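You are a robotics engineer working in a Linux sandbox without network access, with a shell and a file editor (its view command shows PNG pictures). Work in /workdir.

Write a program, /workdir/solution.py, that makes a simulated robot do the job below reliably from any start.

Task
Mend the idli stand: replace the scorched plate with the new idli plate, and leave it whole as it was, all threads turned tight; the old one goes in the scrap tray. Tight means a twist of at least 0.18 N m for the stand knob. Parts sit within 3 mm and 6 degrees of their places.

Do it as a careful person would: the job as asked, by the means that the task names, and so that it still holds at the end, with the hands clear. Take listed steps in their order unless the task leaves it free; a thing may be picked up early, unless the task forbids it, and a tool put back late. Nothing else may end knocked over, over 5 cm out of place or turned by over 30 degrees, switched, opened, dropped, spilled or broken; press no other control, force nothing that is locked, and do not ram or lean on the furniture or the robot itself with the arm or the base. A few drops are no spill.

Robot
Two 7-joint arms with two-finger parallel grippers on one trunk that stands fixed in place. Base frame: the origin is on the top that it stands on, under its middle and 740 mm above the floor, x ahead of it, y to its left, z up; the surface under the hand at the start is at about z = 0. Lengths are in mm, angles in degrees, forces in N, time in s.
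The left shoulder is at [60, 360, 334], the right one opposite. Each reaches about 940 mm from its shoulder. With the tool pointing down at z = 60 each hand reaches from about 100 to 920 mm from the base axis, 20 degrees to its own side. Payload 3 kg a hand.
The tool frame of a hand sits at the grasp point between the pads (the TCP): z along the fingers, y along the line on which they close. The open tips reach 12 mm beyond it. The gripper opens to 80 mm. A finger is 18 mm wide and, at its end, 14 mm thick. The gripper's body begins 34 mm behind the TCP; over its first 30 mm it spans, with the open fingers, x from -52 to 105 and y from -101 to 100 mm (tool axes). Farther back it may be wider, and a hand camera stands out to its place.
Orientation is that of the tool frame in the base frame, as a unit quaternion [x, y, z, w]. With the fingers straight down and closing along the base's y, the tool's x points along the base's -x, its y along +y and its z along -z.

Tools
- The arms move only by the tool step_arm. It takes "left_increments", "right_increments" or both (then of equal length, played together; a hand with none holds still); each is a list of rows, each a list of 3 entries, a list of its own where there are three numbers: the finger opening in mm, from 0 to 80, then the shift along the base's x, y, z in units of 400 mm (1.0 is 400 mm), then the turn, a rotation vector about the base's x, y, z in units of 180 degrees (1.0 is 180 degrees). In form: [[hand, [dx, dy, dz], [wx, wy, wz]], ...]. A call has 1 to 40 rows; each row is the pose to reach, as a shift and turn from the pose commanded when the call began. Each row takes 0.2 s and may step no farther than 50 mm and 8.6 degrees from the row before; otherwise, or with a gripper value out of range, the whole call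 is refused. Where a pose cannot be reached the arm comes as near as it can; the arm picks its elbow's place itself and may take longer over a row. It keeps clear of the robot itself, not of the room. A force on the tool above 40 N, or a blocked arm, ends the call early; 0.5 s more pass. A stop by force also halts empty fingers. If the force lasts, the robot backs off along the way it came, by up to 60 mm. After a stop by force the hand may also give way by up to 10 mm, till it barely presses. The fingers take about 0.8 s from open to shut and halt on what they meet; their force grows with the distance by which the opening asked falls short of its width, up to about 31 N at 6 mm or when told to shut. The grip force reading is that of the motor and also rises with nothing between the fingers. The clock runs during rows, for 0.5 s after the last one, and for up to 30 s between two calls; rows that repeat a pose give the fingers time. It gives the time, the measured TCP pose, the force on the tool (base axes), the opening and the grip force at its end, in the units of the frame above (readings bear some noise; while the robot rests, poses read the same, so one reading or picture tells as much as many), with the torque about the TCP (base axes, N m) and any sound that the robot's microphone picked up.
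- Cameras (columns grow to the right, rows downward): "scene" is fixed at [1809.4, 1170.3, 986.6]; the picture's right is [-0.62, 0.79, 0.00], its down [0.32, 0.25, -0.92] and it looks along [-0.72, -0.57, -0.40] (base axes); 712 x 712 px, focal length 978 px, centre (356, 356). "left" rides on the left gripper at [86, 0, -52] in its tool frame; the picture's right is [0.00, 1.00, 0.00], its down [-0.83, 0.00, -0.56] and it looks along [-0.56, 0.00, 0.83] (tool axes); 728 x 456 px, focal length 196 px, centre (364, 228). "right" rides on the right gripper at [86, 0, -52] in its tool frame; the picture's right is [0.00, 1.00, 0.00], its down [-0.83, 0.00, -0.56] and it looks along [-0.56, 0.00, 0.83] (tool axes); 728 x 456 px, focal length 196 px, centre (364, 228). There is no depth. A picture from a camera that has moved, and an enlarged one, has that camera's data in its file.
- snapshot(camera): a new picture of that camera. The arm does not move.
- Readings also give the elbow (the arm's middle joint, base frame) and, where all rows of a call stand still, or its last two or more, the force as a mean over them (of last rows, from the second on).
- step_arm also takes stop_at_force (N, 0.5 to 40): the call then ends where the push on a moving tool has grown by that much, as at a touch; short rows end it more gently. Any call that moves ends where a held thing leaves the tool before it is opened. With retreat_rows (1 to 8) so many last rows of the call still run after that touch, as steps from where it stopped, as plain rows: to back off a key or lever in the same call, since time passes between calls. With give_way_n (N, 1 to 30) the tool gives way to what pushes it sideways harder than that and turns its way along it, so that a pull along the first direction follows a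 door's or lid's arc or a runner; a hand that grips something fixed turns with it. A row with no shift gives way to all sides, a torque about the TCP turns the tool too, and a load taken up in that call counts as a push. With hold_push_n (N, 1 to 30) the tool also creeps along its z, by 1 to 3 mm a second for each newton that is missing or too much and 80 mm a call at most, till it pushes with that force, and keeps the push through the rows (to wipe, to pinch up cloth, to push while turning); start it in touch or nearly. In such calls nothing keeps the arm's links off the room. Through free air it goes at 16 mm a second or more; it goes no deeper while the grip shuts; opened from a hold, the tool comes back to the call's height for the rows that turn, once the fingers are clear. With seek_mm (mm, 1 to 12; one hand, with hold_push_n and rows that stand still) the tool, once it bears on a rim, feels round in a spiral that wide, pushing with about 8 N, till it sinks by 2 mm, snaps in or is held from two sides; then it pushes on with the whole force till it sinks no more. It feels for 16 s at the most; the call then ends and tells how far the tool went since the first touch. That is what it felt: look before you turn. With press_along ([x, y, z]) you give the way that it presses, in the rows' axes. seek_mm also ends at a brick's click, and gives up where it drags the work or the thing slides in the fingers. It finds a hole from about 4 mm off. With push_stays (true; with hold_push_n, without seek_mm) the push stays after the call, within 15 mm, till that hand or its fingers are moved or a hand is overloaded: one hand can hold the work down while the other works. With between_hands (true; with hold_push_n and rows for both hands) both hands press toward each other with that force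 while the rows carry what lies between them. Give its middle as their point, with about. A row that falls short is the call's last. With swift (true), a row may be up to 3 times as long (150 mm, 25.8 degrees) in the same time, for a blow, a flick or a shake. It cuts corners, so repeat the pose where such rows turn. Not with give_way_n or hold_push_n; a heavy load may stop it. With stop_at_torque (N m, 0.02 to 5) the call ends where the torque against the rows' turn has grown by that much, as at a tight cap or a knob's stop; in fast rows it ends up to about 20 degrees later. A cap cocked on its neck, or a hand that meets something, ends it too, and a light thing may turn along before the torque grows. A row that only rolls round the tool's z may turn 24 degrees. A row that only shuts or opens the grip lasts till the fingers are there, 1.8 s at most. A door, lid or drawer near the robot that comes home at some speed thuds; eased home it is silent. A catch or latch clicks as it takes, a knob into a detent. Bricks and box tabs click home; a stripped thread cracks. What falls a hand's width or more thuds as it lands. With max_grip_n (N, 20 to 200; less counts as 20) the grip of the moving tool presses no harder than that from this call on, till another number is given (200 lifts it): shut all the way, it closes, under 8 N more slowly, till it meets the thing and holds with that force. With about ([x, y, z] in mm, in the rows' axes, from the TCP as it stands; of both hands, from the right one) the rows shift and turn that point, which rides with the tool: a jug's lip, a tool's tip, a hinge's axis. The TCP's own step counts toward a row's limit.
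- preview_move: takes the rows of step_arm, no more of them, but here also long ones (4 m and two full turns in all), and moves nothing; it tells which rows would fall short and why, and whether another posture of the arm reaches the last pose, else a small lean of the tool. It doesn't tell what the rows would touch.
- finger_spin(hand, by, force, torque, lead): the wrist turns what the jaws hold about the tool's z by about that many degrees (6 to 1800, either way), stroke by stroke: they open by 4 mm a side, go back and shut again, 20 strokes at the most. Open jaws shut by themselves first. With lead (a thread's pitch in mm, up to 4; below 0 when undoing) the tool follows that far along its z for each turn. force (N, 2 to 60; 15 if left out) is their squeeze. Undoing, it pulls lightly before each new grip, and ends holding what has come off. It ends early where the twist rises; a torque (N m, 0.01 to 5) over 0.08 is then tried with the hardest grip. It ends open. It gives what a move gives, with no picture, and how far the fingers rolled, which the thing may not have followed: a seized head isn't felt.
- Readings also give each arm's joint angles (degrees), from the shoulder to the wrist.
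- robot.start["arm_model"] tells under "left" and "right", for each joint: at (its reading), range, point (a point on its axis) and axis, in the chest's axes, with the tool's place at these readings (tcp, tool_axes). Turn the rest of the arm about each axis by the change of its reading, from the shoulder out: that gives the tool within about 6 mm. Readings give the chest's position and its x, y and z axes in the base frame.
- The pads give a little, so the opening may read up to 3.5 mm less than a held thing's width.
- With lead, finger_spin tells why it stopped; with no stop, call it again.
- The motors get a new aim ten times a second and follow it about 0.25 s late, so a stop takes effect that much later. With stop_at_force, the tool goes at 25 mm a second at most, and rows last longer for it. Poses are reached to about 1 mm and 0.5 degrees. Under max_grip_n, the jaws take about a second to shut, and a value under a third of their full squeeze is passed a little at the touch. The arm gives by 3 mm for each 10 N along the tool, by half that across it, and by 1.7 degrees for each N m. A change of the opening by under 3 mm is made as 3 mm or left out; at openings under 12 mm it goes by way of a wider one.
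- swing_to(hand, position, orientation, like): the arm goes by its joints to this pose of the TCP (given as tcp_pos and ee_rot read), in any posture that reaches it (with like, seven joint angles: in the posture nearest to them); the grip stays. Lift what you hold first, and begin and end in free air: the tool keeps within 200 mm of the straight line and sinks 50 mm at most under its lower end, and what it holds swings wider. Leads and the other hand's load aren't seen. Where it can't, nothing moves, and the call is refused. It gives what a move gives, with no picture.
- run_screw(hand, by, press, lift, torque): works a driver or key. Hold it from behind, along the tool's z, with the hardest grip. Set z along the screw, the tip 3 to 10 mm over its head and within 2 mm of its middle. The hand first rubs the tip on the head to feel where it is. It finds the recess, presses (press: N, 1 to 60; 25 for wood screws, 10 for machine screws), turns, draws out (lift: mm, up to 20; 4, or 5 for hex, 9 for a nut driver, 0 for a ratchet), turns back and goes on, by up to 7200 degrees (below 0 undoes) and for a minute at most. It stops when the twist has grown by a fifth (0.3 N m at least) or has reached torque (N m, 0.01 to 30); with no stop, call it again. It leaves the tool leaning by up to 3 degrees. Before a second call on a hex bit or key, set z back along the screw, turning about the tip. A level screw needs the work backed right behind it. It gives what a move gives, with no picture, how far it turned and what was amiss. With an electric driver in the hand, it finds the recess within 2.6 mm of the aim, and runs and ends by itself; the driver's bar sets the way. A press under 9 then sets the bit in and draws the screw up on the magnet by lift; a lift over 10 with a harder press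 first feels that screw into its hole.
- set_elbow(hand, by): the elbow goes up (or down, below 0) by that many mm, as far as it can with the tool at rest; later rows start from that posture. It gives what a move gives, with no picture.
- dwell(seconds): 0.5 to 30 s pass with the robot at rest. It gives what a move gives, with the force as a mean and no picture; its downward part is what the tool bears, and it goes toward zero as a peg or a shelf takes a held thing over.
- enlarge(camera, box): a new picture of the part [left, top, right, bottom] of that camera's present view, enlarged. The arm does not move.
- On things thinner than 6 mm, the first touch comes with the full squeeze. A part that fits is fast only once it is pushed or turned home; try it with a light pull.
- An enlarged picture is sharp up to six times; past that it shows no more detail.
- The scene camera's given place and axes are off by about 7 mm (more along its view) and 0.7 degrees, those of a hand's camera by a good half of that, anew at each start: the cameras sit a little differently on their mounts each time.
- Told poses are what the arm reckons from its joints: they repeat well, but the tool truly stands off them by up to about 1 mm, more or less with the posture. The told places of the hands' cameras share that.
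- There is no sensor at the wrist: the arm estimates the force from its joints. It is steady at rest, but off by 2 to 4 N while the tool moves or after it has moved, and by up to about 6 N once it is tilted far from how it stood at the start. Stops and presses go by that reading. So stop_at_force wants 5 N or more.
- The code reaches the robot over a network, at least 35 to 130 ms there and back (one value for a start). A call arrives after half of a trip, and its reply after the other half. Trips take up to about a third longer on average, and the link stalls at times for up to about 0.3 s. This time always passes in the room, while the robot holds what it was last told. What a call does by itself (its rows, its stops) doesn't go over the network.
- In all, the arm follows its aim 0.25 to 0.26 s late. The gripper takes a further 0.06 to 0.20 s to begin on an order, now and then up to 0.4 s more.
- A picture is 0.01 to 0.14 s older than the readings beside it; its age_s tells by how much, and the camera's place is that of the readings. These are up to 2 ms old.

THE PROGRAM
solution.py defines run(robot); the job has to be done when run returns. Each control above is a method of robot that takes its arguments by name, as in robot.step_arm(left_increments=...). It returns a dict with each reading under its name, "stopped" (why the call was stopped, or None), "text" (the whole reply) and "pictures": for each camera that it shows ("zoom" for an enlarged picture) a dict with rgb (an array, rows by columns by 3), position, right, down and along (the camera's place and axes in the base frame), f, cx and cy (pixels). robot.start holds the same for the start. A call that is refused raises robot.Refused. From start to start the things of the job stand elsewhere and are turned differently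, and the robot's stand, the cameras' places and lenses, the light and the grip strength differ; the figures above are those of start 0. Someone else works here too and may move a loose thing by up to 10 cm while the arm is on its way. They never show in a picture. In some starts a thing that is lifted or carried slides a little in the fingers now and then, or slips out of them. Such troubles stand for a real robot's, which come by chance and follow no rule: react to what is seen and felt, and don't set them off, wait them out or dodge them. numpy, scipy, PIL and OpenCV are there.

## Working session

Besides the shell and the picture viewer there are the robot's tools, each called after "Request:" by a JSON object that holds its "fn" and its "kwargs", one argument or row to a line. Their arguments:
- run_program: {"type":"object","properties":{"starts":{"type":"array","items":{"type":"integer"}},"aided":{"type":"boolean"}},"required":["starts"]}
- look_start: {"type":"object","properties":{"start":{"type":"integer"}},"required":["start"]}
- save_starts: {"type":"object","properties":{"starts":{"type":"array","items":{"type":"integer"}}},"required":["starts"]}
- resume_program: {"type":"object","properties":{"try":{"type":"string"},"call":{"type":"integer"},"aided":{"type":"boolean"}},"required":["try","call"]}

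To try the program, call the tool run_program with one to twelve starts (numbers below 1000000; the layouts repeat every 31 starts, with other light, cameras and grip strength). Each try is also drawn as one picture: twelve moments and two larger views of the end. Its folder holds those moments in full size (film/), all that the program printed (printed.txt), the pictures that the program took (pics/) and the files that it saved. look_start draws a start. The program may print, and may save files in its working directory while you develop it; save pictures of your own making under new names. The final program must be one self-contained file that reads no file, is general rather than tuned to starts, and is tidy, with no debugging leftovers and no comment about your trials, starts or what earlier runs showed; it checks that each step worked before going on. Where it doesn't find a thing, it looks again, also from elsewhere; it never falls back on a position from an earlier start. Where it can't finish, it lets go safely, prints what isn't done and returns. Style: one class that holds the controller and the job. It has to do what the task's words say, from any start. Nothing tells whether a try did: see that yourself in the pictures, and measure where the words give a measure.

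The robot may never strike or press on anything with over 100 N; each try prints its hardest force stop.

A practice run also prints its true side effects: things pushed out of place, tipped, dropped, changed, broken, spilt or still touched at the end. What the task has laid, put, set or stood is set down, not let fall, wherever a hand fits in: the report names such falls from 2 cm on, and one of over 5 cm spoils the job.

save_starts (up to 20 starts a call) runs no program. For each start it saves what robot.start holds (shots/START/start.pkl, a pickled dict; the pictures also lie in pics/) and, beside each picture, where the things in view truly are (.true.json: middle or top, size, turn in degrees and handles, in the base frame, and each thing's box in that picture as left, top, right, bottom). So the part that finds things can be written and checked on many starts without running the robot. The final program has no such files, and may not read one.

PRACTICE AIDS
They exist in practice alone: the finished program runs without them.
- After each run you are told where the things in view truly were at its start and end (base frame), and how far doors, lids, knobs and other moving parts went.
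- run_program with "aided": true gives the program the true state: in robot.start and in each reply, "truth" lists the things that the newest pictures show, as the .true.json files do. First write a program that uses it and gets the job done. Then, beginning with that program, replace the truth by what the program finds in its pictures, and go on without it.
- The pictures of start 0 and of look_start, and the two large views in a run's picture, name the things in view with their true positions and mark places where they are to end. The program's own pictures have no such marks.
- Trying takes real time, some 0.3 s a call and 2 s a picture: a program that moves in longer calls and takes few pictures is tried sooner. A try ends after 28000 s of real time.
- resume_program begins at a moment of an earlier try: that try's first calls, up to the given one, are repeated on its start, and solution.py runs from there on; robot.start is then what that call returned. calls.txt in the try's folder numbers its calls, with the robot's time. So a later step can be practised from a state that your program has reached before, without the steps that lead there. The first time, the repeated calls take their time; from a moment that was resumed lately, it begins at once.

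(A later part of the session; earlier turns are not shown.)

```bash
cd /workdir && sed -n 860,1300p src.py
```

```text
            self.lying[KNOB] = self.search(KNOB, self.grey_spots, confirm) if knob is None else knob

    def search_tray(self, views=()):
        def suspects(view):
            tray = self.find_tray(view, MIDDLE, 500)
            return [] if tray is None else [(1, tray)]

        return self.search('scrap tray', suspects, lambda tray: tray, views)

    def see_tray(self):
        """Note where the tray is; return whether it showed from where the hand is."""
        tray = self.find_tray(self.look(), self.tray, 120)
        self.tray = self.search_tray() if tray is None else tray
        return tray is not None

    def see_stand(self, guess, reach):
        """Look at the stand from where the hand is and note its place; return how many plates are on it, or None."""
        expected = len(self.stack)
        view = self.look((*guess[:2, 3], self.seat(expected - 1) + FACE_TOP), PLATE_RADIUS + 15 + reach)
        possible = [count for count in (expected, expected - 1, expected + 1) if 0 <= count <= LEVELS]
        for count in possible:
            if count == 0:
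                top = self.find_foot(view, pose((*guess[:2, 3], 0)), reach)
            else:
                top = self.find_plate(view, pose((*guess[:2, 3], self.seat(count - 1))), reach)
                if top is None or tilt_of(top) > 5 or top[2, 3] < FIRST_SEAT - 5:
                    continue
                count = int(round((top[2, 3] - FIRST_SEAT) / SPACING)) + 1
                if self.hand not in self.calibrated and abs(count - expected) < 2:
                    count = expected
            if top is not None and count in possible:
                if count and count == self.count:
                    self.yaws = [yaw + wrap(yaw_of(top) - yaw_of(self.top), 120) for yaw in self.yaws]
                elif 0 < count < (self.count or 0) and apart(top, self.stand) > 8:
                    self.yaws = [yaw_of(top) - STAGGER * (count - 1)]
                self.count, self.top, self.stand = count, top, pose((*apply(top, (0, 0, FACE_TOP))[:2], 0))
                self.top_scorched = count > 0 and self.is_scorched(view, top)
                return count
        return None

    def calibrate(self, hand):
        """Find how the camera truly sits on its hand, from views of the top plate from several sides."""
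        bearing = heading_of(self.stand[:2, 3] - self.shoulder(hand))
        told, seen = [], []
        for yaw, aside, z in ((0, 0, HIGH), (-75, 70, 300), (75, -70, 300), (-150, 0, 300), (40, 90, HIGH), (-40, -90, 300)):
            yaw = bearing + SIDE[hand] * yaw
            self.go_over(self.stand[:2, 3] + polar(aside, yaw + 90), [hand], yaw, z)
            view = self.look(apply(self.top, (0, 0, FACE_TOP)), PLATE_RADIUS + 25)
            plate = self.find_plate(view, pose((*self.top[:2, 3], self.seat(LEVELS - 1))), 20)
            if plate is not None:
                told.append(view['told'])
                seen.append(np.linalg.inv(view['camera']) @ plate @ pose((0, 0, FACE_TOP)))
            if len(told) == 4:
                break
        if len(told) < 3:
            raise RuntimeError('the %s camera does not see the stand well' % hand)

        def miss(v):
            plates = np.array(told) @ nudge(v) @ np.array(seen)
            places, tilts = plates[:, :3, 3], np.degrees(plates[:, :2, 2])
            return np.r_[(places - places.mean(0)).ravel() / 0.2, (tilts - tilts.mean(0)).ravel() / 0.25,
                         (places[:, 2].mean() - self.seat(LEVELS - 1) - FACE_TOP) / 0.3, tilts.mean(0) / 0.3,
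                         v / (4, 4, 8, 0.4, 0.4, 0.4)]

        self.camera_error[hand] = nudge(least_squares(miss, np.zeros(6), loss='soft_l1').x)
        self.calibrated.add(hand)
        self.top = told[-1] @ self.camera_error[hand] @ seen[-1] @ pose((0, 0, -FACE_TOP))
        self.stand = pose((*self.top[:2, 3], 0))

    @staticmethod
    def without_hand(view):
        """A wide view with the open fingers and the gripper's body blanked out."""
        rows, columns = np.indices(view['image'].shape[:2])
        aside, below = abs(columns - view['centre'][0]) / view['f'], (rows - view['centre'][1]) / view['f']
        hidden = (below > 0.8) | ((below > 0.24) & (aside > 0.31) & (aside < 0.45 + below))
        return dict(view, image=np.where(hidden[..., None], np.float32('nan'), view['image']))

    def draw_map(self, views):
        """Mark the bare table; whatever is bright and neither a part of the job nor the robot counts as tall."""
        free = bright = False
        columns = [(self.stand[:2, 3], PLATE_RADIUS + 15, ROD_TOP), (self.tray[:2, 3], 0.75 * TRAY_SIZE, TRAY_TOP)]
        columns += [(T[:2, 3], PLATE_RADIUS + 15, HUB_TOP + 20) for T in self.lying.values()]
        columns += [((0, 0), 110, 330)] + [(self.shoulder(hand), 150, 330) for hand in SIDE]
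        for view in views:
            flat, ticks = self.flatten(self.without_hand(view), pose(), MAP_HALF, CELL)
            cells, eye = np.dstack(np.meshgrid(ticks, ticks)), view['camera'][:3, 3]
            table = self.is_table(view, flat)
            known = np.zeros_like(table)
            for middle, radius, top in columns:
                for z in np.linspace(0, top, 8):
                    known |= np.linalg.norm(cells + (eye[:2] - cells) * z / eye[2] - middle, axis=2) < radius
            free |= table
            bright |= ~table & ~known & (flat[..., 1] > np.median(flat[table][:, 1]) - 0.35)
        self.free = cv2.morphologyEx(np.uint8(free), cv2.MORPH_CLOSE, np.ones((3, 3)))
        tall = cv2.morphologyEx(np.uint8(bright) & ~self.free, cv2.MORPH_OPEN, np.ones((3, 3)))
        self.tall_distance = np.tile(CELL * cv2.distanceTransform(1 - tall, cv2.DIST_L2, 5), (TALLEST // LAYER, 1, 1))

    def look_past_tall(self, spot):
        """Look down from over a tall thing near a spot, in case it leans away; return whether there is such a thing.

        The air on and above each line of sight to the bare table is taken off the map.
        """
        ways = CELL * np.argwhere(self.tall_distance[0] == 0)[:, ::-1] - MAP_HALF - spot
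        lengths = np.linalg.norm(ways, axis=1)
        if lengths.min(initial=np.inf) > 100:
            return False
        heading = heading_of(ways[lengths < lengths.min() + 20].mean(0))
        self.go_over(spot + polar(lengths.min() + 180, heading), yaw=heading + 180)
        view = self.without_hand(self.look())
        table = np.uint8(self.is_table(view, self.flatten(view, pose(), MAP_HALF, CELL)[0]))
        table = cv2.morphologyEx(cv2.morphologyEx(table, cv2.MORPH_OPEN, np.ones((3, 3))), cv2.MORPH_CLOSE, np.ones((11, 11)))
        eye, clear = (view['camera'][:2, 3] + MAP_HALF) / CELL, 0
        for layer, distance in enumerate(self.tall_distance):
            share = layer * LAYER / view['camera'][2, 3]
            clear |= cv2.warpAffine(table, np.c_[(1 - share) * np.eye(2), share * eye], table.shape)
            distance[:] = CELL * cv2.distanceTransform(clear | (distance > 0), cv2.DIST_L2, 5)
        return True

    def survey(self):
        views = list(itertools.islice(self.overviews(), 4))
        self.search_stand(views)
        for hand in sorted(SIDE, key=lambda hand: hand != self.hand):
            self.calibrate(hand)
        self.home = self.top
        self.lying[NEW] = self.search_plate(views)
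        self.tray = self.search_tray(views)
        self.draw_map(views)

    def free_spots(self, radius, near, z):
        """Points at a height over bare places for a thing of that radius: the handiest ones, and a spread of the rest.

        Those come first that leave room for the plates that are still on the stand.
        """
        def plates_beside(spot):
            return len(spread(wide[np.linalg.norm(wide - spot, axis=1) > radius + PLATE_RADIUS + 10], 2 * PLATE_RADIUS + 10))

        ticks = np.arange(-MAP_HALF, MAP_HALF + 1, CELL)
        cells = np.dstack(np.meshgrid(ticks, ticks))[::2, ::2].reshape(-1, 2)
        room = np.minimum(CELL * cv2.distanceTransform(self.free, cv2.DIST_L2, 5)[::2, ::2].ravel(), self.room(cells))
        room[(cells[:, 0] < 120) | (abs(cells - MIDDLE[:2, 3]).max(1) > SURVEYED)] = 0
        cost = np.linalg.norm(cells - near[:2, 3], axis=1) + 3 * np.maximum(280 - self.from_robot(cells), 0)
        cost += 60 * np.maximum(radius + 20 - room, 0)
        fits, wide = room > radius + 5, cells[room > PLATE_RADIUS + 10]
        spots = spread(cells[fits][np.argsort(cost[fits])], 34)
        if not spots:
            raise RuntimeError('the table has no room left')
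        spots.sort(key=lambda spot: -min(plates_beside(spot), len(self.stack) - 1))
        spots = np.c_[spots, np.full(len(spots), z)]
        return spots[:12], spots[12::len(spots) // 30 + 1]

    def overlap(self, plate):
        """How far a plate on the table has to come out to be clear of the stand."""
        return max(0, 2 * PLATE_RADIUS + 8 - apart(plate, self.stand))

    def check_spot(self, spot, radius):
        view = self.look((*spot[:2, 3], 0), radius + 25)
        flat, ticks = self.flatten(view, at_height(pose(spot[:3, 3]), 0), radius + 8, 3)
        other = ~self.is_table(view, flat, 0.25) & np.isfinite(flat[..., 0]) & (np.hypot(ticks, ticks[:, None]) < radius + 8)
        if cv2.erode(np.uint8(other), np.ones((5, 5))).any():
            self.blocked.append(spot)
            raise RuntimeError('something lies where it meant to set down')

    def check_stand(self):
        before = self.stand
        count = self.see_stand(self.stand, 12)
        if count is None:
            count = self.see_stand(self.stand, 120)
        if count != len(self.stack) or apart(self.stand, before) > 25:
            raise RuntimeError('the stand is not as it was left')

    def see_knob_height(self, highest=ROD_TOP + 5):
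        """The height of the knob's underside on or over the rod: where its dark neck ends against the steel."""
        view = self.look((*self.stand[:2, 3], ROD_TOP), 32)
        bearing = heading_of((view['camera'] - self.stand)[:2, 3])
        ring = self.stand[:2, 3] + polar(NECK_RADIUS, bearing + np.arange(-60, 61, 10))
        heights = np.arange(highest, KNOB_SEAT - 8, -0.25)
        points = np.array([[(*spot, z) for spot in ring] for z in heights])
        bright = np.nan_to_num(np.median(self.sample(view['image'], self.project(view, points)).mean(2), 1), nan=9)
        return heights[6 + (bright[6:] - bright[:-6] > 0.45).argmax()]

    # ------------------------------------------------------------------ handling plates

    def hub_grip(self, plate, like, depth):
        """The tool pose, turned like another, with the pads' middle that deep under the top of the hub."""
        lean = np.cross((0, 0, 1), plate[:3, 2]) * (tilt_of(plate) > 1.5)
        rotation = Rotation.from_rotvec(lean).as_matrix() @ like[..., :3, :3]
        return pose(apply(plate, (0, 0, HUB_TOP - depth)) - rotation @ (0, 0, PAD_MIDDLE), rotation)

    def see_lying(self, name, reach):
        """Look for a thing on the table where it was last seen, and note its pose."""
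        guess = self.lying.pop(name)
        self.missing = name
        if name == KNOB:
            found = self.find_knob(self.look(guess[:3, 3], reach + 40), guess, reach)
        else:
            found = self.find_loose_plate(self.look(apply(guess, (0, 0, FACE_TOP)), reach + 90), guess, reach)
        if found is None or apart(found, guess) > reach + 10:
            raise RuntimeError('the %s is not where it was' % name)
        self.lying[name], self.missing = found, None
        return found

    def check_lying(self, name, reach):
        """As see_lying, for a thing that should still lie as it did."""
        before, found = self.lying[name], self.see_lying(name, reach)
        if apart(found, before) > 25 or found[:3, 2] @ before[:3, 2] < 0.8:
            raise RuntimeError('the %s has been moved' % name)
        return found

    def close_on(self, name, width):
        self.lying.pop(name, None)
        self.missing = name
        self.set_fingers(HUB_SHUT if width is HUB_WIDTH else 0)
        if not self.holds(width):
            raise RuntimeError('the fingers missed the %s' % name)

    def push(self, goal, step, touch, slack=4):
        """Go to a pose against light drag, as on the rod; fail where something bars the way."""
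        for _ in range(4):
            before = self.tcp(self.hand)
            if not self.move(goal, step, touch=touch):
                return
            if np.linalg.norm(self.tcp(self.hand)[:3, 3] - goal[:3, 3]) < slack:
                return
            if np.linalg.norm(self.tcp(self.hand)[:3, 3] - before[:3, 3]) < 3:
                break
        raise RuntimeError('something is in the way of the %s hand' % self.hand)

    def see_held(self, held):
        """The pose in the tool frame of the plate in the hand, given where it should be."""
        self.check_held(HUB_WIDTH, 'plate')
        tcp = self.tcp(self.hand)
        plate = self.find_plate(self.look(apply(tcp @ held, (0, 0, FACE_TOP)), PLATE_RADIUS + 15), tcp @ held, 10,
                                ((0, 0), (-4, 0), (0, 8), (0, -8), (-8, 0), (0, 16), (0, -16)))
        return held if plate is None else np.linalg.inv(tcp) @ plate

    def grip_top(self, like):
        """Grip the hub of the top plate, as deep as the rod allows."""
        grip = self.hub_grip(self.top, like, GRIP_DEPTH)
        grip[2, 3] = max(grip[2, 3], LOWEST_ON_ROD)
        self.move(at_height(grip, HOVER))
        self.move(at_height(grip, grip[2, 3] + 22), 20)
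        self.settle(at_height(grip, grip[2, 3] + 22))
        self.push(grip, 5, 6, 2)
        self.set_fingers(HUB_SHUT)
        if not self.holds(HUB_WIDTH):
            raise RuntimeError('the fingers missed the hub')
        self.refuge = self.tcp(self.hand)

    def fetch_from_stand(self, grip):
        """Draw the top plate off the rod; return its pose in the tool frame."""
        self.grip_top(grip)
        self.missing = self.stack.pop()
        self.push(at_height(self.refuge, HOVER), 8, 12)
        self.call('dwell', seconds=0.5)
        return np.linalg.inv(self.refuge) @ self.top

    def fetch_from_table(self, name, grip, depth):
        """Take up a plate that lies on the table; return its pose in the tool frame."""
        self.cross(grip, 45)
        self.check_lying(name, 110)
        near = self.hub_grip(self.lying[name], grip, depth)
        self.move(at_height(near, near[2, 3] + 60))
        self.call('dwell', seconds=0.5)
        plate = self.check_lying(name, 20)
        grip = self.hub_grip(plate, grip, depth)
        self.settle(at_height(grip, grip[2, 3] + 25))
        self.push(grip, 8, 6, 2)
        self.close_on(name, HUB_WIDTH)
        self.refuge = self.tcp(self.hand)
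        held = np.linalg.inv(self.refuge) @ plate
        outward = (plate - self.stand)[:3, 3] * (1, 1, 0) / apart(plate, self.stand)
        if self.overlap(plate) and self.stack:
            self.refuge = pose(outward * self.overlap(plate) + (0, 0, 1)) @ self.refuge
            self.push(self.refuge, 8, 10)
        self.push(at_height(self.refuge, self.refuge[2, 3] + 15), 5, 12)
        self.refuge = self.level_pose(self.refuge @ held, 0) @ np.linalg.inv(held)
        self.move(at_height(self.refuge, HOVER), 30)
        self.call('dwell', seconds=0.5)
        return held

    @staticmethod
    def level_pose(T, z):
        return pose((*T[:2, 3], z), turn('z', yaw_of(T)))

    def lower(self, goal):
        """Go straight down till the hand or its load bears on something; return whether that is at the goal."""
        height = self.tcp(self.hand)[2, 3]
        for z, step, touch in ((min(goal[2, 3] + 15, height), 10, 10), (goal[2, 3] - 4, 5, 5)):
            for _ in range(8):
                touched = self.move(at_height(goal, z), step, touch=touch)
                before, height = height, self.tcp(self.hand)[2, 3]
                if not touched or height < goal[2, 3] + 2 or before - height < 1.2:
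                    break
        return height < goal[2, 3] + 15

    def set_down(self, goal):
        if not self.lower(goal):
            raise RuntimeError('something is under what the %s hand is setting down' % self.hand)
        self.release()

    def release(self):
        self.leave_tight_knob()
        self.set_fingers(80)
        self.refuge = None
        self.rise(max(HOVER, self.tcp(self.hand)[2, 3]))
        self.call('dwell', seconds=0.5)

    def lay_plate(self, name, held, drop, floor):
        """Carry the held plate to the drop pose, and lay it on the table or in the tray."""
        def laid(held):
            return pose((*drop[:2, 3], floor), turn('z', yaw_of(drop @ held))) @ np.linalg.inv(held)

        self.refuge = drop
        held = self.see_held(held)
        self.cross(laid(held))
        held = self.see_held(held)
        self.set_down(laid(held))
        self.lying[name] = laid(held) @ held
        self.see_lying(name, 25)

    def choose_place(self, source, scrap, leans):
        """Plan the way from a point to the scrap tray or a bare spot; return grip, drop and the floor's height."""
        def set_out(*places):
            turns = np.arange(-120, 121, 30)
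            return self.set_out([transfers(source, goals, turns, [lean]) for lean in leans for goals in places], PLATE_LOAD)

        height = HUB_TOP - GRIP_DEPTH + PAD_MIDDLE
        route = scrap and set_out([(*self.tray[:2, 3], TRAY_FLOOR + height)])
        if route and (not self.see_tray() or apart(self.tray, route[1]) > 30):
            route = set_out([(*self.tray[:2, 3], TRAY_FLOOR + height)])
        if route:
            grip, drop = route
            drop[:2, 3] = self.tray[:2, 3]
            return grip, drop, TRAY_FLOOR
        goal = at_height(self.tray if scrap else self.stand, FIRST_SEAT + height)
        places = self.free_spots(PLATE_RADIUS, goal, height)
        if apart(pose(source), goal) > 30:
            places = *(self.stopovers(spots, goal[:3, 3], LEAN, PLATE_LOAD) for spots in places), *places
        route = set_out(*filter(len, places))
        if route is None:
            raise RuntimeError('no arm has a clear way to a bare spot')
        self.check_spot(route[1], PLATE_RADIUS)
        return *route, 0

    def unstack(self):
        """Move the top plate to a bare spot or, if it is the scorched one, to the scrap tray."""
        level = len(self.stack) - 1
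        scrap = self.stack[-1] == SCORCHED or level == 0 and SCORCHED not in self.lying
        grip, drop, floor = self.choose_place((*self.stand[:2, 3], self.seat(level) + HUB_TOP), scrap, [LEAN])
        self.cross(grip, 45)
        self.check_stand()
        if self.top_scorched:
            self.stack[-1], self.wanted[level] = SCORCHED, NEW
        if self.top_scorched == scrap:
            self.yaws.append(yaw_of(self.top) - STAGGER * level)
            self.lay_plate(self.stack[-1], self.fetch_from_stand(grip), drop, floor)
        elif scrap:
            raise RuntimeError('no plate looks scorched')

    def shift(self, name):
        """Move a plate on the table to a bare spot or, if it is the scorched one, to the scrap tray."""
        if tilt_of(self.lying[name]) > 90:
            return self.flip(name)
        grip, drop, floor = self.choose_place(apply(self.lying[name], (0, 0, HUB_TOP)), name == SCORCHED, [LEAN, 25, 5])
        self.lay_plate(name, self.fetch_from_table(name, grip, GRIP_DEPTH), drop, floor)

    def flip(self, name):
        """Turn an overturned plate: raise its edge on one finger, pinch it, and let it down on the other finger."""
        def frames(spots, headings):
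            return pose(np.reshape(spots, (-1, 1, 3)) * (1, 1, 0), turn('z', np.ravel(headings))).reshape(-1, 4, 4)

        plate = self.lying[name]
        gaps = frames(plate[:3, 3], yaw_of(plate) + np.add.outer((0, 120, 240), (-10, 0, 10)))
        spots = frames(np.vstack(self.free_spots(PLATE_RADIUS + 15, plate, 0))[::2], np.arange(0, 360, 30))
        pairs = self.with_room(np.array([(gap @ scoop_pose(side), spot @ scoop_pose(-side)) for side in (1, -1) for gap in gaps
                                         for spot in spots if abs(wrap(yaw_of(spot) - yaw_of(gap))) > 30]), name)
        roomy = self.room(2 * plate[:2, 3] - pairs[:, 0, :2, 3], name) > 35  # behind the plate, where it slides to
        route = self.set_out([pairs[roomy], pairs[~roomy]], HANGING_LOAD, heights=[HIGH])
        if route is None:
            raise RuntimeError('no arm has room to turn the %s over' % name)
        side = np.sign(route[0][2, 1])
        gap, spot = route[0] @ np.linalg.inv(scoop_pose(side)), route[1] @ np.linalg.inv(scoop_pose(-side))
        self.check_spot(spot, PLATE_RADIUS)
        self.move(at_height(route[0], HIGH), arc=True)
        for z, reach in ((HIGH, 110), (HOVER, 20)):
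            self.move(gap @ scoop_pose(side, z=z))
            self.call('dwell', seconds=0.5)
            gap[:2, 3] = self.check_lying(name, reach)[:2, 3]
        self.settle(gap @ scoop_pose(side, z=70))
        self.push(gap @ scoop_pose(side), 5, 6, 2)
        self.missing = name
        del self.lying[name]
        self.move(gap @ scoop_pose(side, 53), 5)
        for tilt, bank, deeper in ((16, 59, 2), (28, 68, 6), (42, 60, 9), (55, 40, 12), (57, 22, 12)):
            edge = polar(2 * PLATE_RADIUS, tilt) - (PLATE_RADIUS + 3, 0)
            self.move(gap @ scoop_pose(side, *edge - polar(40, -bank), bank) @ pose((0, 0, deeper)), 8)
        self.set_fingers(24)
        self.move(self.tcp(self.hand) @ pose((0, 0, 6)), 4)
        self.close_on(name, EDGE_WIDTH)
        self.refuge = spot @ scoop_pose(-side, 41, 79)
        self.move(pose(gap[:3, :3] @ (45, 0, 10)) @ self.tcp(self.hand), 12)
        self.lift(HIGH, step=20)
        self.move(at_height(self.refuge, HIGH), 25, arc=True)
        self.lift(125, step=25)
        self.move(self.refuge, 5, touch=5)
        self.set_fingers(80)
        self.move(spot @ scoop_pose(-side, 51), 5)
        self.move(spot @ scoop_pose(-side, 85), 4)
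        self.release()
        self.lying[name] = spot
        self.see_lying(name, 90)

    def wanted_yaw(self, level):
        """The yaw that keeps the stack's stagger, by the median of what the plates had.

        A plate that has been knocked out of step drags the others part of the way; a little of that is taken back.
        """
        offsets = wrap(np.array(self.yaws) - self.yaws[-1], 120)
        middle = np.median(offsets)
        dragged = np.clip(0.7 * max(offsets - middle, key=abs), -5, 5)
        return self.yaws[-1] + middle - dragged + self.lag + STAGGER * level

    def restack(self):
        """Thread the next plate onto the rod."""
        level = len(self.stack)
        name = self.wanted[level]
        twist = wrap(self.wanted_yaw(level) - yaw_of(self.lying[name]), 120)
        turns = [angle for angle in (twist - 120, twist, twist + 120) if abs(angle) < 165]
        goal = *self.stand[:2, 3], self.seat(level) + HUB_TOP + 3
        route = self.set_out([transfers(apply(self.lying[name], (0, 0, HUB_TOP)), [goal], turns, [LEAN])], PLATE_LOAD)
        if route is None:
            return self.shift(name)
        grip, drop = route
        self.check_stand()
        held = self.fetch_from_table(name, grip, GRIP_DEPTH if level else GRIP_DEPTH - 2)

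        def seated(held):
            plate = self.level_pose(drop @ held, self.seat(level))
            plate = plate @ pose(rotation=turn('z', wrap(self.wanted_yaw(level) - yaw_of(plate), 120)))
            plate[:2, 3] = self.stand[:2, 3]
            return plate @ np.linalg.inv(held)
```

```bash
cd /workdir && sed -n 1300,1740p src.py
```

```text
            return plate @ np.linalg.inv(held)

        held = self.see_held(held)
        self.cross(seated(held))
        held = self.see_held(held)
        goal = seated(held)
        self.thread(goal, ROD_TOP - self.seat(level) - HUB_BOTTOM)
        if tilt_of(np.linalg.inv(held) @ self.see_held(held)) > 4:
            raise RuntimeError('the rod has met the plate beside its bore')
        goal = at_height(self.tcp(self.hand), max(goal[2, 3], LOWEST_ON_ROD + 4))
        self.lower(goal)
        if self.tcp(self.hand)[2, 3] > goal[2, 3] + 22:
            raise RuntimeError('the plate does not slide down the rod')
        self.release()
        self.stack.append(name)
        try:
            self.check_stand()
        except RuntimeError:
            self.stack.pop()
            raise
        self.missing = None

    def thread(self, goal, rise, wiggle=0):
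        """Get the held thing's bore over the rod's tip, which it meets that far above the goal."""
        for over in SIDESTEPS @ at_height(goal, goal[2, 3] + rise + 4):
            self.move(over, 10)
            self.settle(over)
            self.move(at_height(over, over[2, 3] - 13), 3, touch=6)
            for angle in (-wiggle, wiggle, 0):
                if self.tcp(self.hand)[2, 3] < over[2, 3] - 9:
                    return
                if angle:
                    self.roll(angle, 6, hold_push_n=12)
            self.lift(over[2, 3], step=5)
        raise RuntimeError('the bore does not find the rod')

    def top_error(self):
        """How far the top plate has to be turned to keep the stagger."""
        return wrap(self.wanted_yaw(len(self.stack) - 1) - yaw_of(self.top), 120)

    def top_gap(self):
        return self.top[2, 3] - self.seat(len(self.stack) - 1)

    def align_top(self):
        """Raise the top plate a little on the rod, turn it into place and seat it."""
        level = len(self.stack) - 1
        hub = *self.stand[:2, 3], self.seat(level) + HUB_TOP
        route = self.set_out([transfers(hub, [hub], [self.top_error()], [LEAN])], heights=[HOVER])
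        if route is None:
            raise RuntimeError('no arm has a clear way to the top plate')
        self.check_stand()
        self.grip_top(route[0])
        self.count = None
        goal = self.stand @ pose(rotation=turn('z', self.top_error())) @ np.linalg.inv(self.stand) @ self.refuge
        self.push(at_height(self.refuge, goal[2, 3] + 5), 5, 10)
        self.move(at_height(goal, goal[2, 3] + 5), 3)
        self.set_down(at_height(goal, max(goal[2, 3] - self.top_gap(), LOWEST_ON_ROD + 4)))
        self.check_stand()

    # ------------------------------------------------------------------ handling the knob

    def knob_seat(self):
        """Where the TCP is when it grips the knob that is screwed down."""
        return np.array([*self.stand[:2, 3], KNOB_SEAT + KNOB_GRIP])

    def knob_grip(self, like):
        """The tool pose, turned like another, that grips the knob on the rod."""
        rise = THREAD_LENGTH * np.clip(1 - self.screwed / THREAD_ANGLE, 0, 1)
        return pose(self.knob_seat() + (0, 0, rise), like[:3, :3])

    def reach_round_knob(self, grip):
        self.set_fingers(48)
        self.settle(at_height(grip, grip[2, 3] + 28))
        self.push(grip, 8, 6, 2)

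    def hold_knob(self):
        self.set_fingers(0)
        if not self.holds(KNOB_WIDTH):
            raise RuntimeError('the fingers missed the knob')

    def leave_tight_knob(self):
        """After a hard twist the knob may cling to a pad: if it is held, draw the barely opened fingers up off it."""
        if self.opening[self.hand] == 0 and self.holds(KNOB_WIDTH) and (self.screwed or 0) > THREAD_ANGLE - 180:
            self.set_fingers(2 * KNOB_RADIUS + 7)
            self.lift(KNOB_SEAT + KNOB_HEIGHT + 20, step=5, slack=30)

    def strokes(self, way):
        """Grip the knob again and again, ready to turn it that way; yield how far the wrist can go each time."""
        knob = self.knob_seat()
        for roll in ROLLS:
            route = self.set_out([transfers(knob, [knob], [0], [0])], roll=roll, heights=[HOVER])
            if route:
                break
        else:
            return self.make_room()
        self.check_stand()
        place = self.stand
        self.reach_round_knob(self.knob_grip(route[0]))
        while True:
            grip = self.knob_grip(route[0] @ pose(rotation=turn('z', -way * roll)))
            strayed = apart(place, self.stand) > 3
            grip[:2, 3] = (self.stand if strayed else place)[:2, 3]
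            self.leave_tight_knob()
            self.set_fingers(48)
            if self.tcp(self.hand)[2, 3] > grip[2, 3] + 5:
                self.lift(grip[2, 3], step=12)
            back = wrap(yaw_of(self.tcp(self.hand)) - yaw_of(grip))
            if abs(self.roll(back, 22) - back) > 8:
                raise RuntimeError('the %s hand has no room to roll back' % self.hand)
            self.move(grip)
            self.hold_knob()
            if strayed and self.screwed > BEARING_ANGLE:
                self.carry_stand(place)
            yield 2 * roll

    def carry_stand(self, place, angle=0):
        """Lift the stand a little by its knob, turn it by an angle, and set it down at a place nearby."""
        goal = pose((*place[:2, 3], 0), turn('z', angle)) @ np.linalg.inv(self.stand) @ self.tcp(self.hand)
        self.lift(goal[2, 3] + 5, step=3)
        self.move(at_height(goal, goal[2, 3] + 5), 3)
        self.move(goal, 3)
        self.stand = pose((*place[:2, 3], 0))
        self.check_stand()

    def turn_to(self, top):
        """How far the stand has to be turned for its top plate to lie like that."""
        return wrap(yaw_of(top) - yaw_of(self.top), 120)

    def move_stand(self, place, angle=0):
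        """Go to the stand and carry it to a place nearby; the hand leans if it has no room upright."""
        knob = self.knob_seat()
        choices = [transfers(knob, [(*place[:2, 3], knob[2])], [angle], [lean]) for lean in (0, LEAN)]
        route = self.set_out(choices, heights=[HOVER])
        if route is None:
            raise RuntimeError('no arm has room to move the stand')
        self.cross(route[0])
        self.check_stand()
        self.reach_round_knob(self.knob_grip(route[0]))
        self.hold_knob()
        self.check_stand()
        self.carry_stand(place, angle)
        self.release()

    def make_room(self):
        """Move the stand a little away from the robot, and no nearer to another thing, so that the knob can be turned."""
        if self.screwed < BEARING_ANGLE or apart(self.stand, self.home) > 35:
            raise RuntimeError('no arm has room to turn the knob')
        spots = self.stand[:2, 3] + polar(45, np.arange(0, 360, 15))
        clear = self.room(spots, STAND) >= min(self.room(self.stand[:2, 3], STAND), PLATE_RADIUS)
        self.move_stand(pose((*spots[(clear * self.from_robot(spots)).argmax()], 0)))

    def put_back(self):
        """Undo what the work has shifted and turned the stand by."""
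        self.put_backs += 1
        self.move_stand(self.home, self.turn_to(self.home))

    def twist(self, angle, push, steps=1):
        """Turn the knob while pressing on it; return how far the stand turned along, and the torque's mean reading."""
        before, turned, torques = self.top, 0, []
        for _ in range(steps):
            turned += self.roll(angle / steps, 15, hold_push_n=push)
            torques.append(self.readings[self.hand + '_moment'][2])
        self.screwed += turned
        self.check_stand()
        slip = abs(self.turn_to(before))
        self.screwed -= np.sign(angle) * slip
        if abs(turned - angle) > 6:
            raise RuntimeError('the %s hand has no room to turn the knob' % self.hand)
        return slip, np.mean(torques)

    def loosen(self):
        """Turn the knob off its thread: in short steps at first, pressing harder if the stand turns along."""
        extra = 0
        for stroke in self.strokes(-1):
            tight = self.screwed > THREAD_ANGLE - 30
            for angle in [15, 15, stroke - 30] if tight else [stroke]:
                if self.twist(-angle, PUSH * (1.5 if tight else 0.7) + extra)[0] > 5:
                    extra += 3.5
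                if extra > PUSH * (0.5 if tight else 1):
                    raise RuntimeError('the stand turns along with the knob')
            if self.screwed < -60:
                held_back = self.overlap(self.lying[NEW]) > 30 and self.turn_to(self.home) > -CREEP / 2
                self.lag = CREEP if held_back else 0  # a plate wedged under the stack keeps it from following
                return self.release()

    def tighten(self):
        """Screw the knob down till the twist is ample; press harder if the stand turns along before that."""
        push, running = PUSH, []
        for stroke in self.strokes(1):
            quick = np.clip(THREAD_ANGLE - 20 - self.screwed, 0, stroke) // NIP * NIP
            for angle in filter(None, [quick] + [NIP] * int((stroke - quick) // NIP)):
                slip, torque = self.twist(angle, min(push, 2 * PUSH), 3 if angle == NIP else 1)
                if self.screwed < THREAD_ANGLE:
                    running.append(torque)
                twist, turned_along = torque - np.median(running or 0), slip > 2 and angle == NIP
                if twist > (TIGHT if turned_along else 1.5 * TIGHT) and angle == NIP and self.knob_is_down():
                    self.twist_reached = twist
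                    return self.release()
                push += 4 * turned_along
                if slip > 15 or push > 3 * PUSH or self.screwed > 1.3 * THREAD_ANGLE:
                    raise RuntimeError('the knob does not come tight')

    def knob_is_down(self):
        return self.see_knob_height() < KNOB_SEAT + 3

    def lay_knob(self, drop):
        self.refuge = drop
        self.cross(drop)
        self.set_down(drop)
        self.lying[KNOB], self.knob_hemmed_in = pose((*drop[:2, 3], 0)), False
        self.see_lying(KNOB, 40)

    def take_knob_off(self):
        """Lift the unscrewed knob off the rod, and stand it on the table."""
        knob = self.knob_seat()
        spots = self.free_spots(KNOB_ROOM, self.stand, KNOB_GRIP)
        route = self.set_out([transfers(knob, some, np.arange(-60, 61, 30), [0]) for some in spots], KNOB_LOAD)
        if route is None:
            raise RuntimeError('no arm has a clear way for the knob')
        grip, drop = route
        self.check_spot(drop, 30)
        self.cross(grip, 45)
        self.check_stand()
        grip = self.knob_grip(grip)
        self.refuge, self.missing = grip, KNOB
        self.reach_round_knob(grip)
        self.close_on(KNOB, KNOB_WIDTH)
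        self.lift(grip[2, 3] + 6, step=3)
        self.call('dwell', seconds=0.5)
        self.check_stand()
        if self.top_gap() > 3:
            self.screwed, self.missing = 150, None
            return self.set_down(grip)
        self.lift(HOVER, step=8)
        self.screwed = None
        self.lay_knob(drop)

    def fetch_knob(self, grip):
        """Take up the knob from where it lies loose."""
        self.cross(grip, 45)
        grip[:2, 3] = self.check_lying(KNOB, 110)[:2, 3]
        self.move(at_height(grip, min(HOVER, grip[2, 3] + 90)))
        self.call('dwell', seconds=0.5)
        grip[:2, 3] = self.check_lying(KNOB, 20)[:2, 3]
        self.set_fingers(52)
        self.settle(at_height(grip, grip[2, 3] + 30))
        if not self.lower(at_height(grip, grip[2, 3] + 4)):
            raise RuntimeError('the fingers do not get round the knob')
        self.close_on(KNOB, KNOB_WIDTH)
        self.refuge = self.tcp(self.hand)
        self.lift(HOVER, step=20)

    def promising(self, pairs, knob):
        """Those pairs of grip and drop that leave the knob where an arm can tip it or, if it stands, put it on."""
        spots, axes = pairs[:, 1, :3, 3], (pairs[:, 1] @ np.linalg.inv(pairs[:, 0]) @ knob)[:, :3, 2]
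        if axes[0, 2] > 0.7:
            handy = self.stopovers(np.unique(spots, axis=0), self.knob_seat(), 0, KNOB_LOAD, WIGGLE)
            return pairs[(spots[:, None] == handy).all(2).any(1)]
        ends, index = np.unique(np.c_[spots, heading_of(axes).round(-1)], axis=0, return_inverse=True)
        ways = [[tool_pose(ends[:, :3], ends[:, 3] + yaw, lean) for lean in TIPPING] for yaw in (0, 180)]
        easy = [[(self.postures(hand, T, [0])[1][:, 0] > 10) & self.has_room(T, KNOB) for T in way]
                for hand in SIDE for way in ways]
        return pairs[np.all(easy, 1).any(0)[index.ravel()]]

    def set_out_for_knob(self, knob):
        """Choose a way to tip the loose knob a quarter turn toward upright, or else to move it to a handier place."""
        source, tilt, turns = knob[:3, 3] + (0, 0, KNOB_GRIP), tilt_of(knob), np.arange(-90, 91, 45)
        spots, tips, moves = np.vstack(self.free_spots(KNOB_ROOM, MIDDLE, KNOB_GRIP)), [], []
        if tilt > 45 and knob[2, 3] == 0:
            yaws = heading_of(knob[:, 2]) + np.arange(0, 360, 360 if tilt < 135 else 30)
            tips.append([transfers(source, spots, turns, TIPPING[::way], yaws + 90 - 90 * way) for way in (1, -1)])
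        for askew in ([0], [-30, -15, 15, 30]):
            yaws = heading_of(knob[:, 2]) + np.add.outer((0, 90, 180, 270), askew).ravel()
            moves.append([transfers(source, spots[::2], turns, [lean], yaws) for lean in range(-30, 46, 15)])
        sheltered = self.stack and knob[2, 3] == 0 and apart(knob, self.stand) < PLATE_RADIUS + 20
        for kind in [] if sheltered else filter(len, (tips, moves)):
            choices = list(filter(len, (self.with_room(np.concatenate(pairs), KNOB) for pairs in kind)))
            route = self.set_out([self.promising(pairs, knob) for pairs in choices] + choices, KNOB_LOAD)
            if route:
                return route
        return None

    def right_knob(self):
        """Take a fallen knob a step nearer to standing in a handy place, or clear the way to it."""
        knob = self.lying[KNOB]
        route = self.set_out_for_knob(knob) or self.look_past_tall(knob[:2, 3]) and self.set_out_for_knob(knob)
        if route:
            self.check_spot(route[1], 30)
            self.fetch_knob(route[0])
            return self.lay_knob(route[1])
        if not self.stack or apart(knob, self.stand) > 2.5 * PLATE_RADIUS:
            raise RuntimeError('no arm has a clear way to the knob')
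        self.knob_hemmed_in = True
        self.unstack()

    def put_knob_on(self):
        """Set the knob on the tip of the rod."""
        pairs = transfers((*self.lying[KNOB][:2, 3], KNOB_GRIP), [self.knob_seat()], np.arange(-90, 91, 30), [0])
        route = self.set_out([self.with_room(pairs, KNOB)], KNOB_LOAD, WIGGLE)
        if route is None:
            return self.right_knob()
        grip, drop = route
        self.check_stand()
        self.fetch_knob(grip)
        drop[:2, 3] = self.stand[:2, 3]
        self.cross(drop)
        self.move(at_height(drop, ROD_TOP + KNOB_GRIP + 15), 10)
        self.call('dwell', seconds=0.5)
        self.check_stand()
        self.check_held(KNOB_WIDTH, KNOB)
        drop[:3, 3] = *self.stand[:2, 3], self.tcp(self.hand)[2, 3] - self.see_knob_height(ROD_TOP + 22) + KNOB_SEAT
        self.thread(drop, ROD_TOP - KNOB_SEAT, WIGGLE)
        if self.see_knob_height() > ROD_TOP - 4:
            raise RuntimeError('the knob is not on the rod')
        self.screwed, self.missing = 0, None
        self.release()

    # ------------------------------------------------------------------ the job

    def scrapped(self):
        """Whether the scorched plate lies in the tray, and does not rest on its wall."""
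        plate = self.lying.get(SCORCHED)
        if plate is None or apart(plate, self.tray) > 35:
            return False
        return tilt_of(plate) > 90 or apply(plate, RIM_UNDERSIDE)[:, 2].max() < TRAY_TOP - 4

    def is_propped(self, plate):
        """Whether a loose plate rests on another thing; one that is wedged under the stack is best left there."""
        rim = apply(plate, RIM_UNDERSIDE)
        if self.overlap(plate):
            nearest = np.linalg.norm(rim[:, :2] - self.stand[:2, 3], axis=1).argmin()
            return rim[nearest, 2] > self.seat(max(len(self.stack) - 1, 0)) + HUB_BOTTOM
        return rim[:, 2].max() > TRAY_TOP or apart(plate, self.tray) < 0.75 * TRAY_SIZE

    def astray(self):
        """A sound plate that lies upside down, on another thing or in the scrap tray; or None."""
        return next((name for name, T in self.lying.items()
                     if name not in (KNOB, SCORCHED) and (tilt_of(T) > 90 or self.is_propped(T))), None)

    def nudged(self):
        return apart(self.stand, self.home) > 2.5 or abs(self.turn_to(self.home)) > 4

    def inspect(self):
        """Look the finished work over: the stand, then the scrap tray."""
        self.go_over(self.stand[:2, 3])
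        self.check_stand()
        self.go_over(self.tray[:2, 3])
        self.see_tray()
        self.see_lying(SCORCHED, 110)
        self.inspected = self.scrapped()

    def next_step(self):
        """The step that the state of things calls for, as a method and its arguments; None when all is done."""
        if self.tall_distance is None:
            return self.survey,
        if KNOB in self.lying and (self.knob_hemmed_in or tilt_of(self.lying[KNOB]) > 45 or self.lying[KNOB][2, 3] > 0):
            return self.right_knob,
        if self.astray():
            return self.shift, self.astray()
        if SCORCHED not in self.lying:
            if self.screwed is not None:
                return self.loosen if self.screwed > 0 else self.take_knob_off,
            return self.unstack,
        if not self.scrapped():
            return self.shift, SCORCHED
        if self.screwed is None:
            if self.stack and (abs(self.top_error()) > 3 or self.top_gap() > 4):
                return self.align_top,
            return self.restack if len(self.stack) < LEVELS else self.put_knob_on,
        if not self.twist_reached:
            return self.tighten,
        if self.nudged() and self.put_backs < 2:
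            return self.put_back,
        return None if self.inspected else (self.inspect,)

    def let_go(self):
        """Set down what the hand holds where that is safe, and draw the hand back."""
        shut = self.opening[self.hand]
        if self.refuge is not None and shut <= HUB_SHUT and self.holds((shut + 0.7, 40)):
            if apart(self.tcp(self.hand), self.refuge) > 10:
                try:
                    self.cross(self.refuge, 15)
                finally:  # if the hand does not get there, the next try goes down from where it is
                    self.refuge = at_height(self.tcp(self.hand), self.refuge[2, 3])
            self.lower(self.refuge)
        self.release()

    def recover(self):
        """Free the hand, then find the stand again, and the thing that went missing."""
        self.let_go()
        if self.tall_distance is None:
            return
        self.go_over(self.stand[:2, 3])
        if self.see_stand(self.stand, 120) is None:
            self.search_stand()
        if self.missing == KNOB:
            self.search_knob()
        elif self.missing and self.count == len(self.stack) + 1:
            self.stack.append(self.missing)
        elif self.missing:
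            self.lying[self.missing] = self.search_plate()
        self.missing = None

    def attempt(self, step, *arguments):
        """Carry out a step; return whether it went well."""
        try:
            step(*arguments)
        except (RuntimeError, self.robot.Refused) as trouble:
            print('%s: %s' % (step.__name__.replace('_', ' '), trouble))
            return False
        return True

    def report(self):
        faults = {'the scorched plate is not in the scrap tray': not self.scrapped(),
                  'the new plate is not on the stand': NEW not in self.stack,
                  'the stand lacks plates': len(self.stack) < LEVELS,
                  'the knob has not been screwed on tight': not self.twist_reached,
                  'the work has not been looked over': not self.inspected}
        if any(faults.values()):
            print('Not done: %s.' % '; '.join(fault for fault, present in faults.items() if present))
        else:
            print('Done: the stand is mended, its knob tightened with about %.2f N m.' % self.twist_reached)

    def mend(self):
        troubles, step = 0, self.next_step()
        for _ in range(MOST_STEPS):
            if step is None or troubles > MOST_TROUBLES:
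                break
            if self.attempt(*step):
                step = self.next_step()
            else:
                troubles, step = troubles + 1, (self.recover,)
        if step is not None and not self.attempt(self.let_go):
            self.attempt(self.release)
        for hand in SIDE:
            self.attempt(self.park, hand)
        self.report()


def run(robot):
    IdliStandMender(robot).mend()
```

```bash
cd /workdir && ls runs/085_start393 runs/085_start393/pics | head -80; cat dev/tail.py; cat dev/mk.sh; cat dev/hook_393.py
```

```text
runs/085_start393:
calls.txt
film
film.png
log.txt
pics
printed.txt
solution.py
state_1096.pkl
state_1123.pkl
state_696.pkl
state_710.pkl
state_721.pkl
state_731.pkl
state_739.pkl
state_749.pkl
state_771.pkl
state_787.pkl
state_819.pkl
state_854.pkl
state_876.pkl
state_920.pkl

runs/085_start393/pics:
1003_zoom.json
1003_zoom.png
1007_zoom.json
1007_zoom.png
1011_zoom.json
1011_zoom.png
1015_zoom.json
1015_zoom.png
1019_zoom.json
1019_zoom.png
1023_zoom.json
1023_zoom.png
1027_zoom.json
1027_zoom.png
1031_zoom.json
1031_zoom.png
1032_zoom.json
1032_zoom.png
1040_right.json
1040_right.png
1049_zoom.json
1049_zoom.png
1056_zoom.json
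1056_zoom.png
1060_zoom.json
1060_zoom.png
1067_right.json
1067_right.png
1072_zoom.json
1072_zoom.png
1075_right.json
1075_right.png
1076_zoom.json
1076_zoom.png
1077_right.json
1077_right.png
631_zoom.json
631_zoom.png
638_zoom.json
638_zoom.png
639_zoom.json
639_zoom.png
641_left.json
641_left.png
644_zoom.json
644_zoom.png
645_left.json
645_left.png
648_left.json
648_left.png
653_zoom.json
653_zoom.png
656_zoom.json
656_zoom.png
665_zoom.json
665_zoom.png


# ---- development harness (not part of the final program)
import time, traceback, pickle, os
def _fmt(x):
    if isinstance(x,np.ndarray) and x.shape==(4,4):
        return '<%.1f %.1f %.1f y%.1f t%.1f>'%(*x[:3,3],yaw_of(x),tilt_of(x))
    if isinstance(x,np.ndarray): return np.array2string(x,precision=1,suppress_small=True,separator=',').replace(' ','') if x.size<9 else 'arr'
    if isinstance(x,(tuple,list)): return '('+','.join(_fmt(v) for v in x[:6])+')'
    if isinstance(x,dict): return 'view' if 'image' in x else '{}'
    if isinstance(x,(float,np.floating)): return '%.2f'%x
    return 'fn' if callable(x) else str(x)
class Dev(IdliStandMender):
    def __init__(s,robot):
        s.logf=open('log.txt','w'); s.depth=0; s.n=0
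        class R:
            Refused=robot.Refused; start=robot.start
            def __getattr__(_,name):
                def f(**k):
                    s.n+=1
                    try: r=getattr(robot,name)(**k)
                    except robot.Refused as e: s.log('REFUSED',name,e); raise
                    h=k.get('hand') or ('left' if 'left_increments' in k else 'right')
                    if name=='preview_move' and 'every' not in r['text']: s.log('PREVIEW',r['text'][:260])
                    if r.get('stopped') or name=='finger_spin' or r.get('sound'):
                        s.log('STOP',name,h,r[h+'_tcp_pos'],'F',r[h+'_wrist_force'],'M',r[h+'_moment'],'w',r[h+'_gripper_width'],str(r['stopped'])[:110],{a:b for a,b in r.items() if a in('fingers rolled','strokes','sound')})
                    extra=[a for a in r if not a.startswith(('left_','right_','chest','time_s','stopped','text','pictures','truth','every','fingers rolled','strokes')) and 'would fall' not in a]
                    extra=[a for a in extra if not ('joints allow' in a or a=='taken' or 'cx and cy' in a)]
                    if extra: s.log('EXTRA',{a:r[a] for a in extra})
                    return r
                return f
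        super().__init__(R())
    def log(s,*a): print('%4d %6.1f'%(s.n,s.readings['time_s']),'. '*s.depth+' '.join(map(str,a)),file=s.logf,flush=True)
    def truth(s):
        if 'truth' not in s.robot.start: return
        T=s.robot.snapshot(camera=s.hand)['truth']
        s.log('TRUTH',' | '.join('%s %s y%s t%s'%(t['name'][-10:],t['centre'],t['yaw'],t.get('tilt')) for t in T if 'scrap' not in t['name'] and 'leaf' not in t['name']).replace('.0',''))
    def dump(s):
        pickle.dump({k:v for k,v in s.__dict__.items() if k not in('robot','logf','readings') and not callable(v)},open('state_%03d.pkl'%s.n,'wb'))
def _wrap(name,enter):
    f=getattr(IdliStandMender,name,None)
    if f is None: return
    def g(s,*a,**k):
        if enter:
            if s.depth==0: s.dump()
            s.log('>',name,*[_fmt(v) for v in a]); s.depth+=1
        t=time.process_time()
        try: r=f(s,*a,**k)
        except Exception as e:
            if enter: s.log('!',name,repr(e),'at',[f.name for f in traceback.extract_tb(e.__traceback__) if f.name!='g'],_fmt(s.tcp(s.hand)),s.readings[s.hand+'_gripper_width'])
            raise
        finally: s.depth-=enter
        if not enter: s.log(name,s.hand[0],*[_fmt(v) for v in a if name in('see_lying','close_on','thread','calibrate')],'->',_fmt(r),*_more(s,name,a))
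        elif s.depth==0: s.truth()
        return r
    g.__name__=name; setattr(Dev,name,g)
def _more(s,name,a):
    if name=='calibrate': X=s.camera_error[a[0]]; return [X[:3,3].round(2),rotvec(X[:3,:3]).round(2),_fmt(s.top)]
    if name=='see_stand': return [_fmt(s.top),s.top_scorched,'q%.2f'%s.q]
    if name in('see_lying','see_held'): return ['q%.2f'%s.q]+([_fmt(s.tcp(s.hand)@s.lastheld)] if name=='see_held' else [])
    if name in('close_on','thread','set_down','grip_top','twist'): return [_fmt(s.tcp(s.hand)),s.readings[s.hand+'_gripper_width'],s.readings[s.hand+'_gripper_force']]
    if name=='set_out': return [np.round(s.readings[s.hand+'_joint angles']).astype(int)]
    return []
_fit=IdliStandMender.fit
def _f(s,*a,**k):
    r=_fit(s,*a,**k); s.q=r[1]; return r
Dev.fit=_f; Dev.q=0
_sh=IdliStandMender.see_held
def _h(s,*a):
    s.lastheld=_sh(s,*a); return s.lastheld
IdliStandMender.see_held=_h
for _n in 'survey put_back loosen align_top take_knob_off put_knob_on tighten unstack restack shift recover flip right_knob inspect search_plate search_stand search_knob'.split(): _wrap(_n,1)
for _n in 'twist see_knob_height grip_top calibrate see_stand see_lying see_held close_on thread set_out search_tray'.split(): _wrap(_n,0)
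def run(robot):
    if RESUME:
        st=pickle.load(open(RESUME,'rb')); s0=pickle.load(open(os.path.dirname(RESUME)+'/start.pkl','rb'))
        now=dict(robot.start); robot.start={**s0,**({'truth':[]} if 'truth' in now else {})}
        d=Dev(robot); d.readings.update(now); d.__dict__.update(st); d.depth=0
    else:
        pickle.dump({k:v for k,v in robot.start.items() if k!='truth'},open('start.pkl','wb')); d=Dev(robot)
    try: HOOK(d) if HOOK else d.mend()
    except Exception: d.log(traceback.format_exc()[-700:]); d.log(d.readings['text'].replace('\n',' | ')[-1500:]); print('FAILED')
RESUME=None; HOOK=None
#!/bin/bash
# usage: mk.sh [extra python text]
cd /workdir; (cat src.py dev/tail.py; echo "$1") > solution.py; python -c "import ast;ast.parse(open('solution.py').read())" && date
RESUME='/workdir/runs/083_start393/state_696.pkl'
def HOOK(d):
    if d.tall_distance.ndim==2: d.tall_distance=np.tile(d.tall_distance,(TALLEST//LAYER,1,1))
    d.lying.pop(KNOB); d.missing=KNOB; d.count=None
    d.hand='left' if apart(d.tcp('right'),PARKED['right'])<50 else 'right'
    d.attempt(d.recover)
    globals()["MOST_TROUBLES"]=3; d.mend()
```

```bash
cd /workdir && ls runs/085_start393/pics | grep png | sort -n | head -40 | tr '\n' ' '; cat runs/085_start393/printed.txt; sed -n 570,680p runs/085_start393/calls.txt | cut -c1-150
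```

```text
631_zoom.png 638_zoom.png 639_zoom.png 641_left.png 644_zoom.png 645_left.png 648_left.png 653_zoom.png 656_zoom.png 665_zoom.png 666_left.png 672_zoom.png 675_zoom.png 684_zoom.png 685_left.png 690_zoom.png 693_zoom.png 696_zoom.png 717_zoom.png 718_zoom.png 720_left.png 723_zoom.png 724_left.png 729_zoom.png 732_zoom.png 735_zoom.png 756_zoom.png 757_left.png 764_zoom.png 767_zoom.png 770_zoom.png 792_zoom.png 793_left.png 800_zoom.png 814_zoom.png 815_left.png 825_zoom.png 829_zoom.png 832_zoom.png 845_zoom.png right knob: the knob has been moved
right knob: the knob has been moved
right knob: the left hand stopped in row 7 (left hand): the held thing left the tool; the commanded pose is now the measured one
Done: the stand is mended, its knob tightened with about 0.39 N m.
570 861.3 s step_arm
571 864.8 s step_arm
572 867.9 s swing_to
573 867.9 s snapshot
574 870.5 s swing_to
575 871.5 s dwell
576 871.6 s enlarge
577 872.4 s step_arm
578 872.5 s preview_move
579 873.2 s step_arm
580 874.3 s dwell
581 877.0 s swing_to
582 878.0 s dwell
583 878.0 s enlarge
584 878.4 s enlarge
585 880.2 s swing_to
586 880.2 s snapshot
587 882.7 s swing_to
588 883.8 s dwell
589 883.8 s enlarge
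590 884.1 s snapshot
591 892.1 s swing_to
592 893.2 s dwell
593 893.2 s snapshot
594 898.7 s swing_to
595 898.8 s preview_move
596 900.5 s step_arm
597 901.6 s dwell
598 901.6 s enlarge
599 904.0 s step_arm
600 905.0 s dwell
601 905.1 s enlarge
602 906.3 s step_arm
603 906.3 s preview_move
604 907.1 s step_arm
605 908.1 s dwell
606 908.6 s preview_move
607 910.7 s step_arm
608 914.5 s swing_to
609 915.5 s dwell
610 915.6 s enlarge
611 915.9 s snapshot
612 924.7 s swing_to
613 924.7 s preview_move
614 926.5 s step_arm
615 927.5 s dwell
616 927.6 s enlarge
617 930.0 s step_arm
618 931.0 s dwell
619 931.1 s enlarge
620 932.2 s step_arm
621 932.3 s preview_move
622 933.0 s step_arm
623 934.1 s dwell
624 934.5 s preview_move
625 936.9 s step_arm
626 940.8 s swing_to
627 941.9 s dwell
628 941.9 s enlarge
629 942.3 s snapshot
630 948.2 s swing_to
631 948.3 s preview_move
632 950.0 s step_arm
633 951.1 s dwell
634 951.1 s enlarge
635 953.5 s step_arm
636 954.6 s dwell
637 954.6 s enlarge
638 956.4 s step_arm
639 957.4 s dwell
640 957.5 s enlarge
641 958.9 s step_arm
642 960.0 s dwell
643 961.1 s step_arm
644 962.2 s dwell
645 962.9 s step_arm
646 964.0 s dwell
647 964.7 s step_arm
648 965.7 s step_arm
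649 967.5 s step_arm
650 968.6 s step_arm
651 970.4 s step_arm
652 972.0 s step_arm
653 972.0 s preview_move
654 973.8 s step_arm
655 974.8 s dwell
656 975.2 s preview_move
657 977.4 s step_arm
658 981.2 s swing_to
659 982.2 s dwell
660 982.3 s enlarge
661 982.6 s enlarge
662 985.1 s swing_to
663 985.2 s snapshot
664 987.6 s swing_to
665 988.6 s dwell
666 988.7 s enlarge
667 989.0 s snapshot
668 993.0 s swing_to
669 993.1 s preview_move
670 994.9 s step_arm
671 995.9 s dwell
672 996.0 s enlarge
673 998.3 s step_arm
674 999.4 s dwell
675 999.5 s enlarge
676 1001.2 s step_arm
677 1002.3 s dwell
678 1002.3 s enlarge
679 1003.7 s step_arm
680 1004.8 s dwell
```

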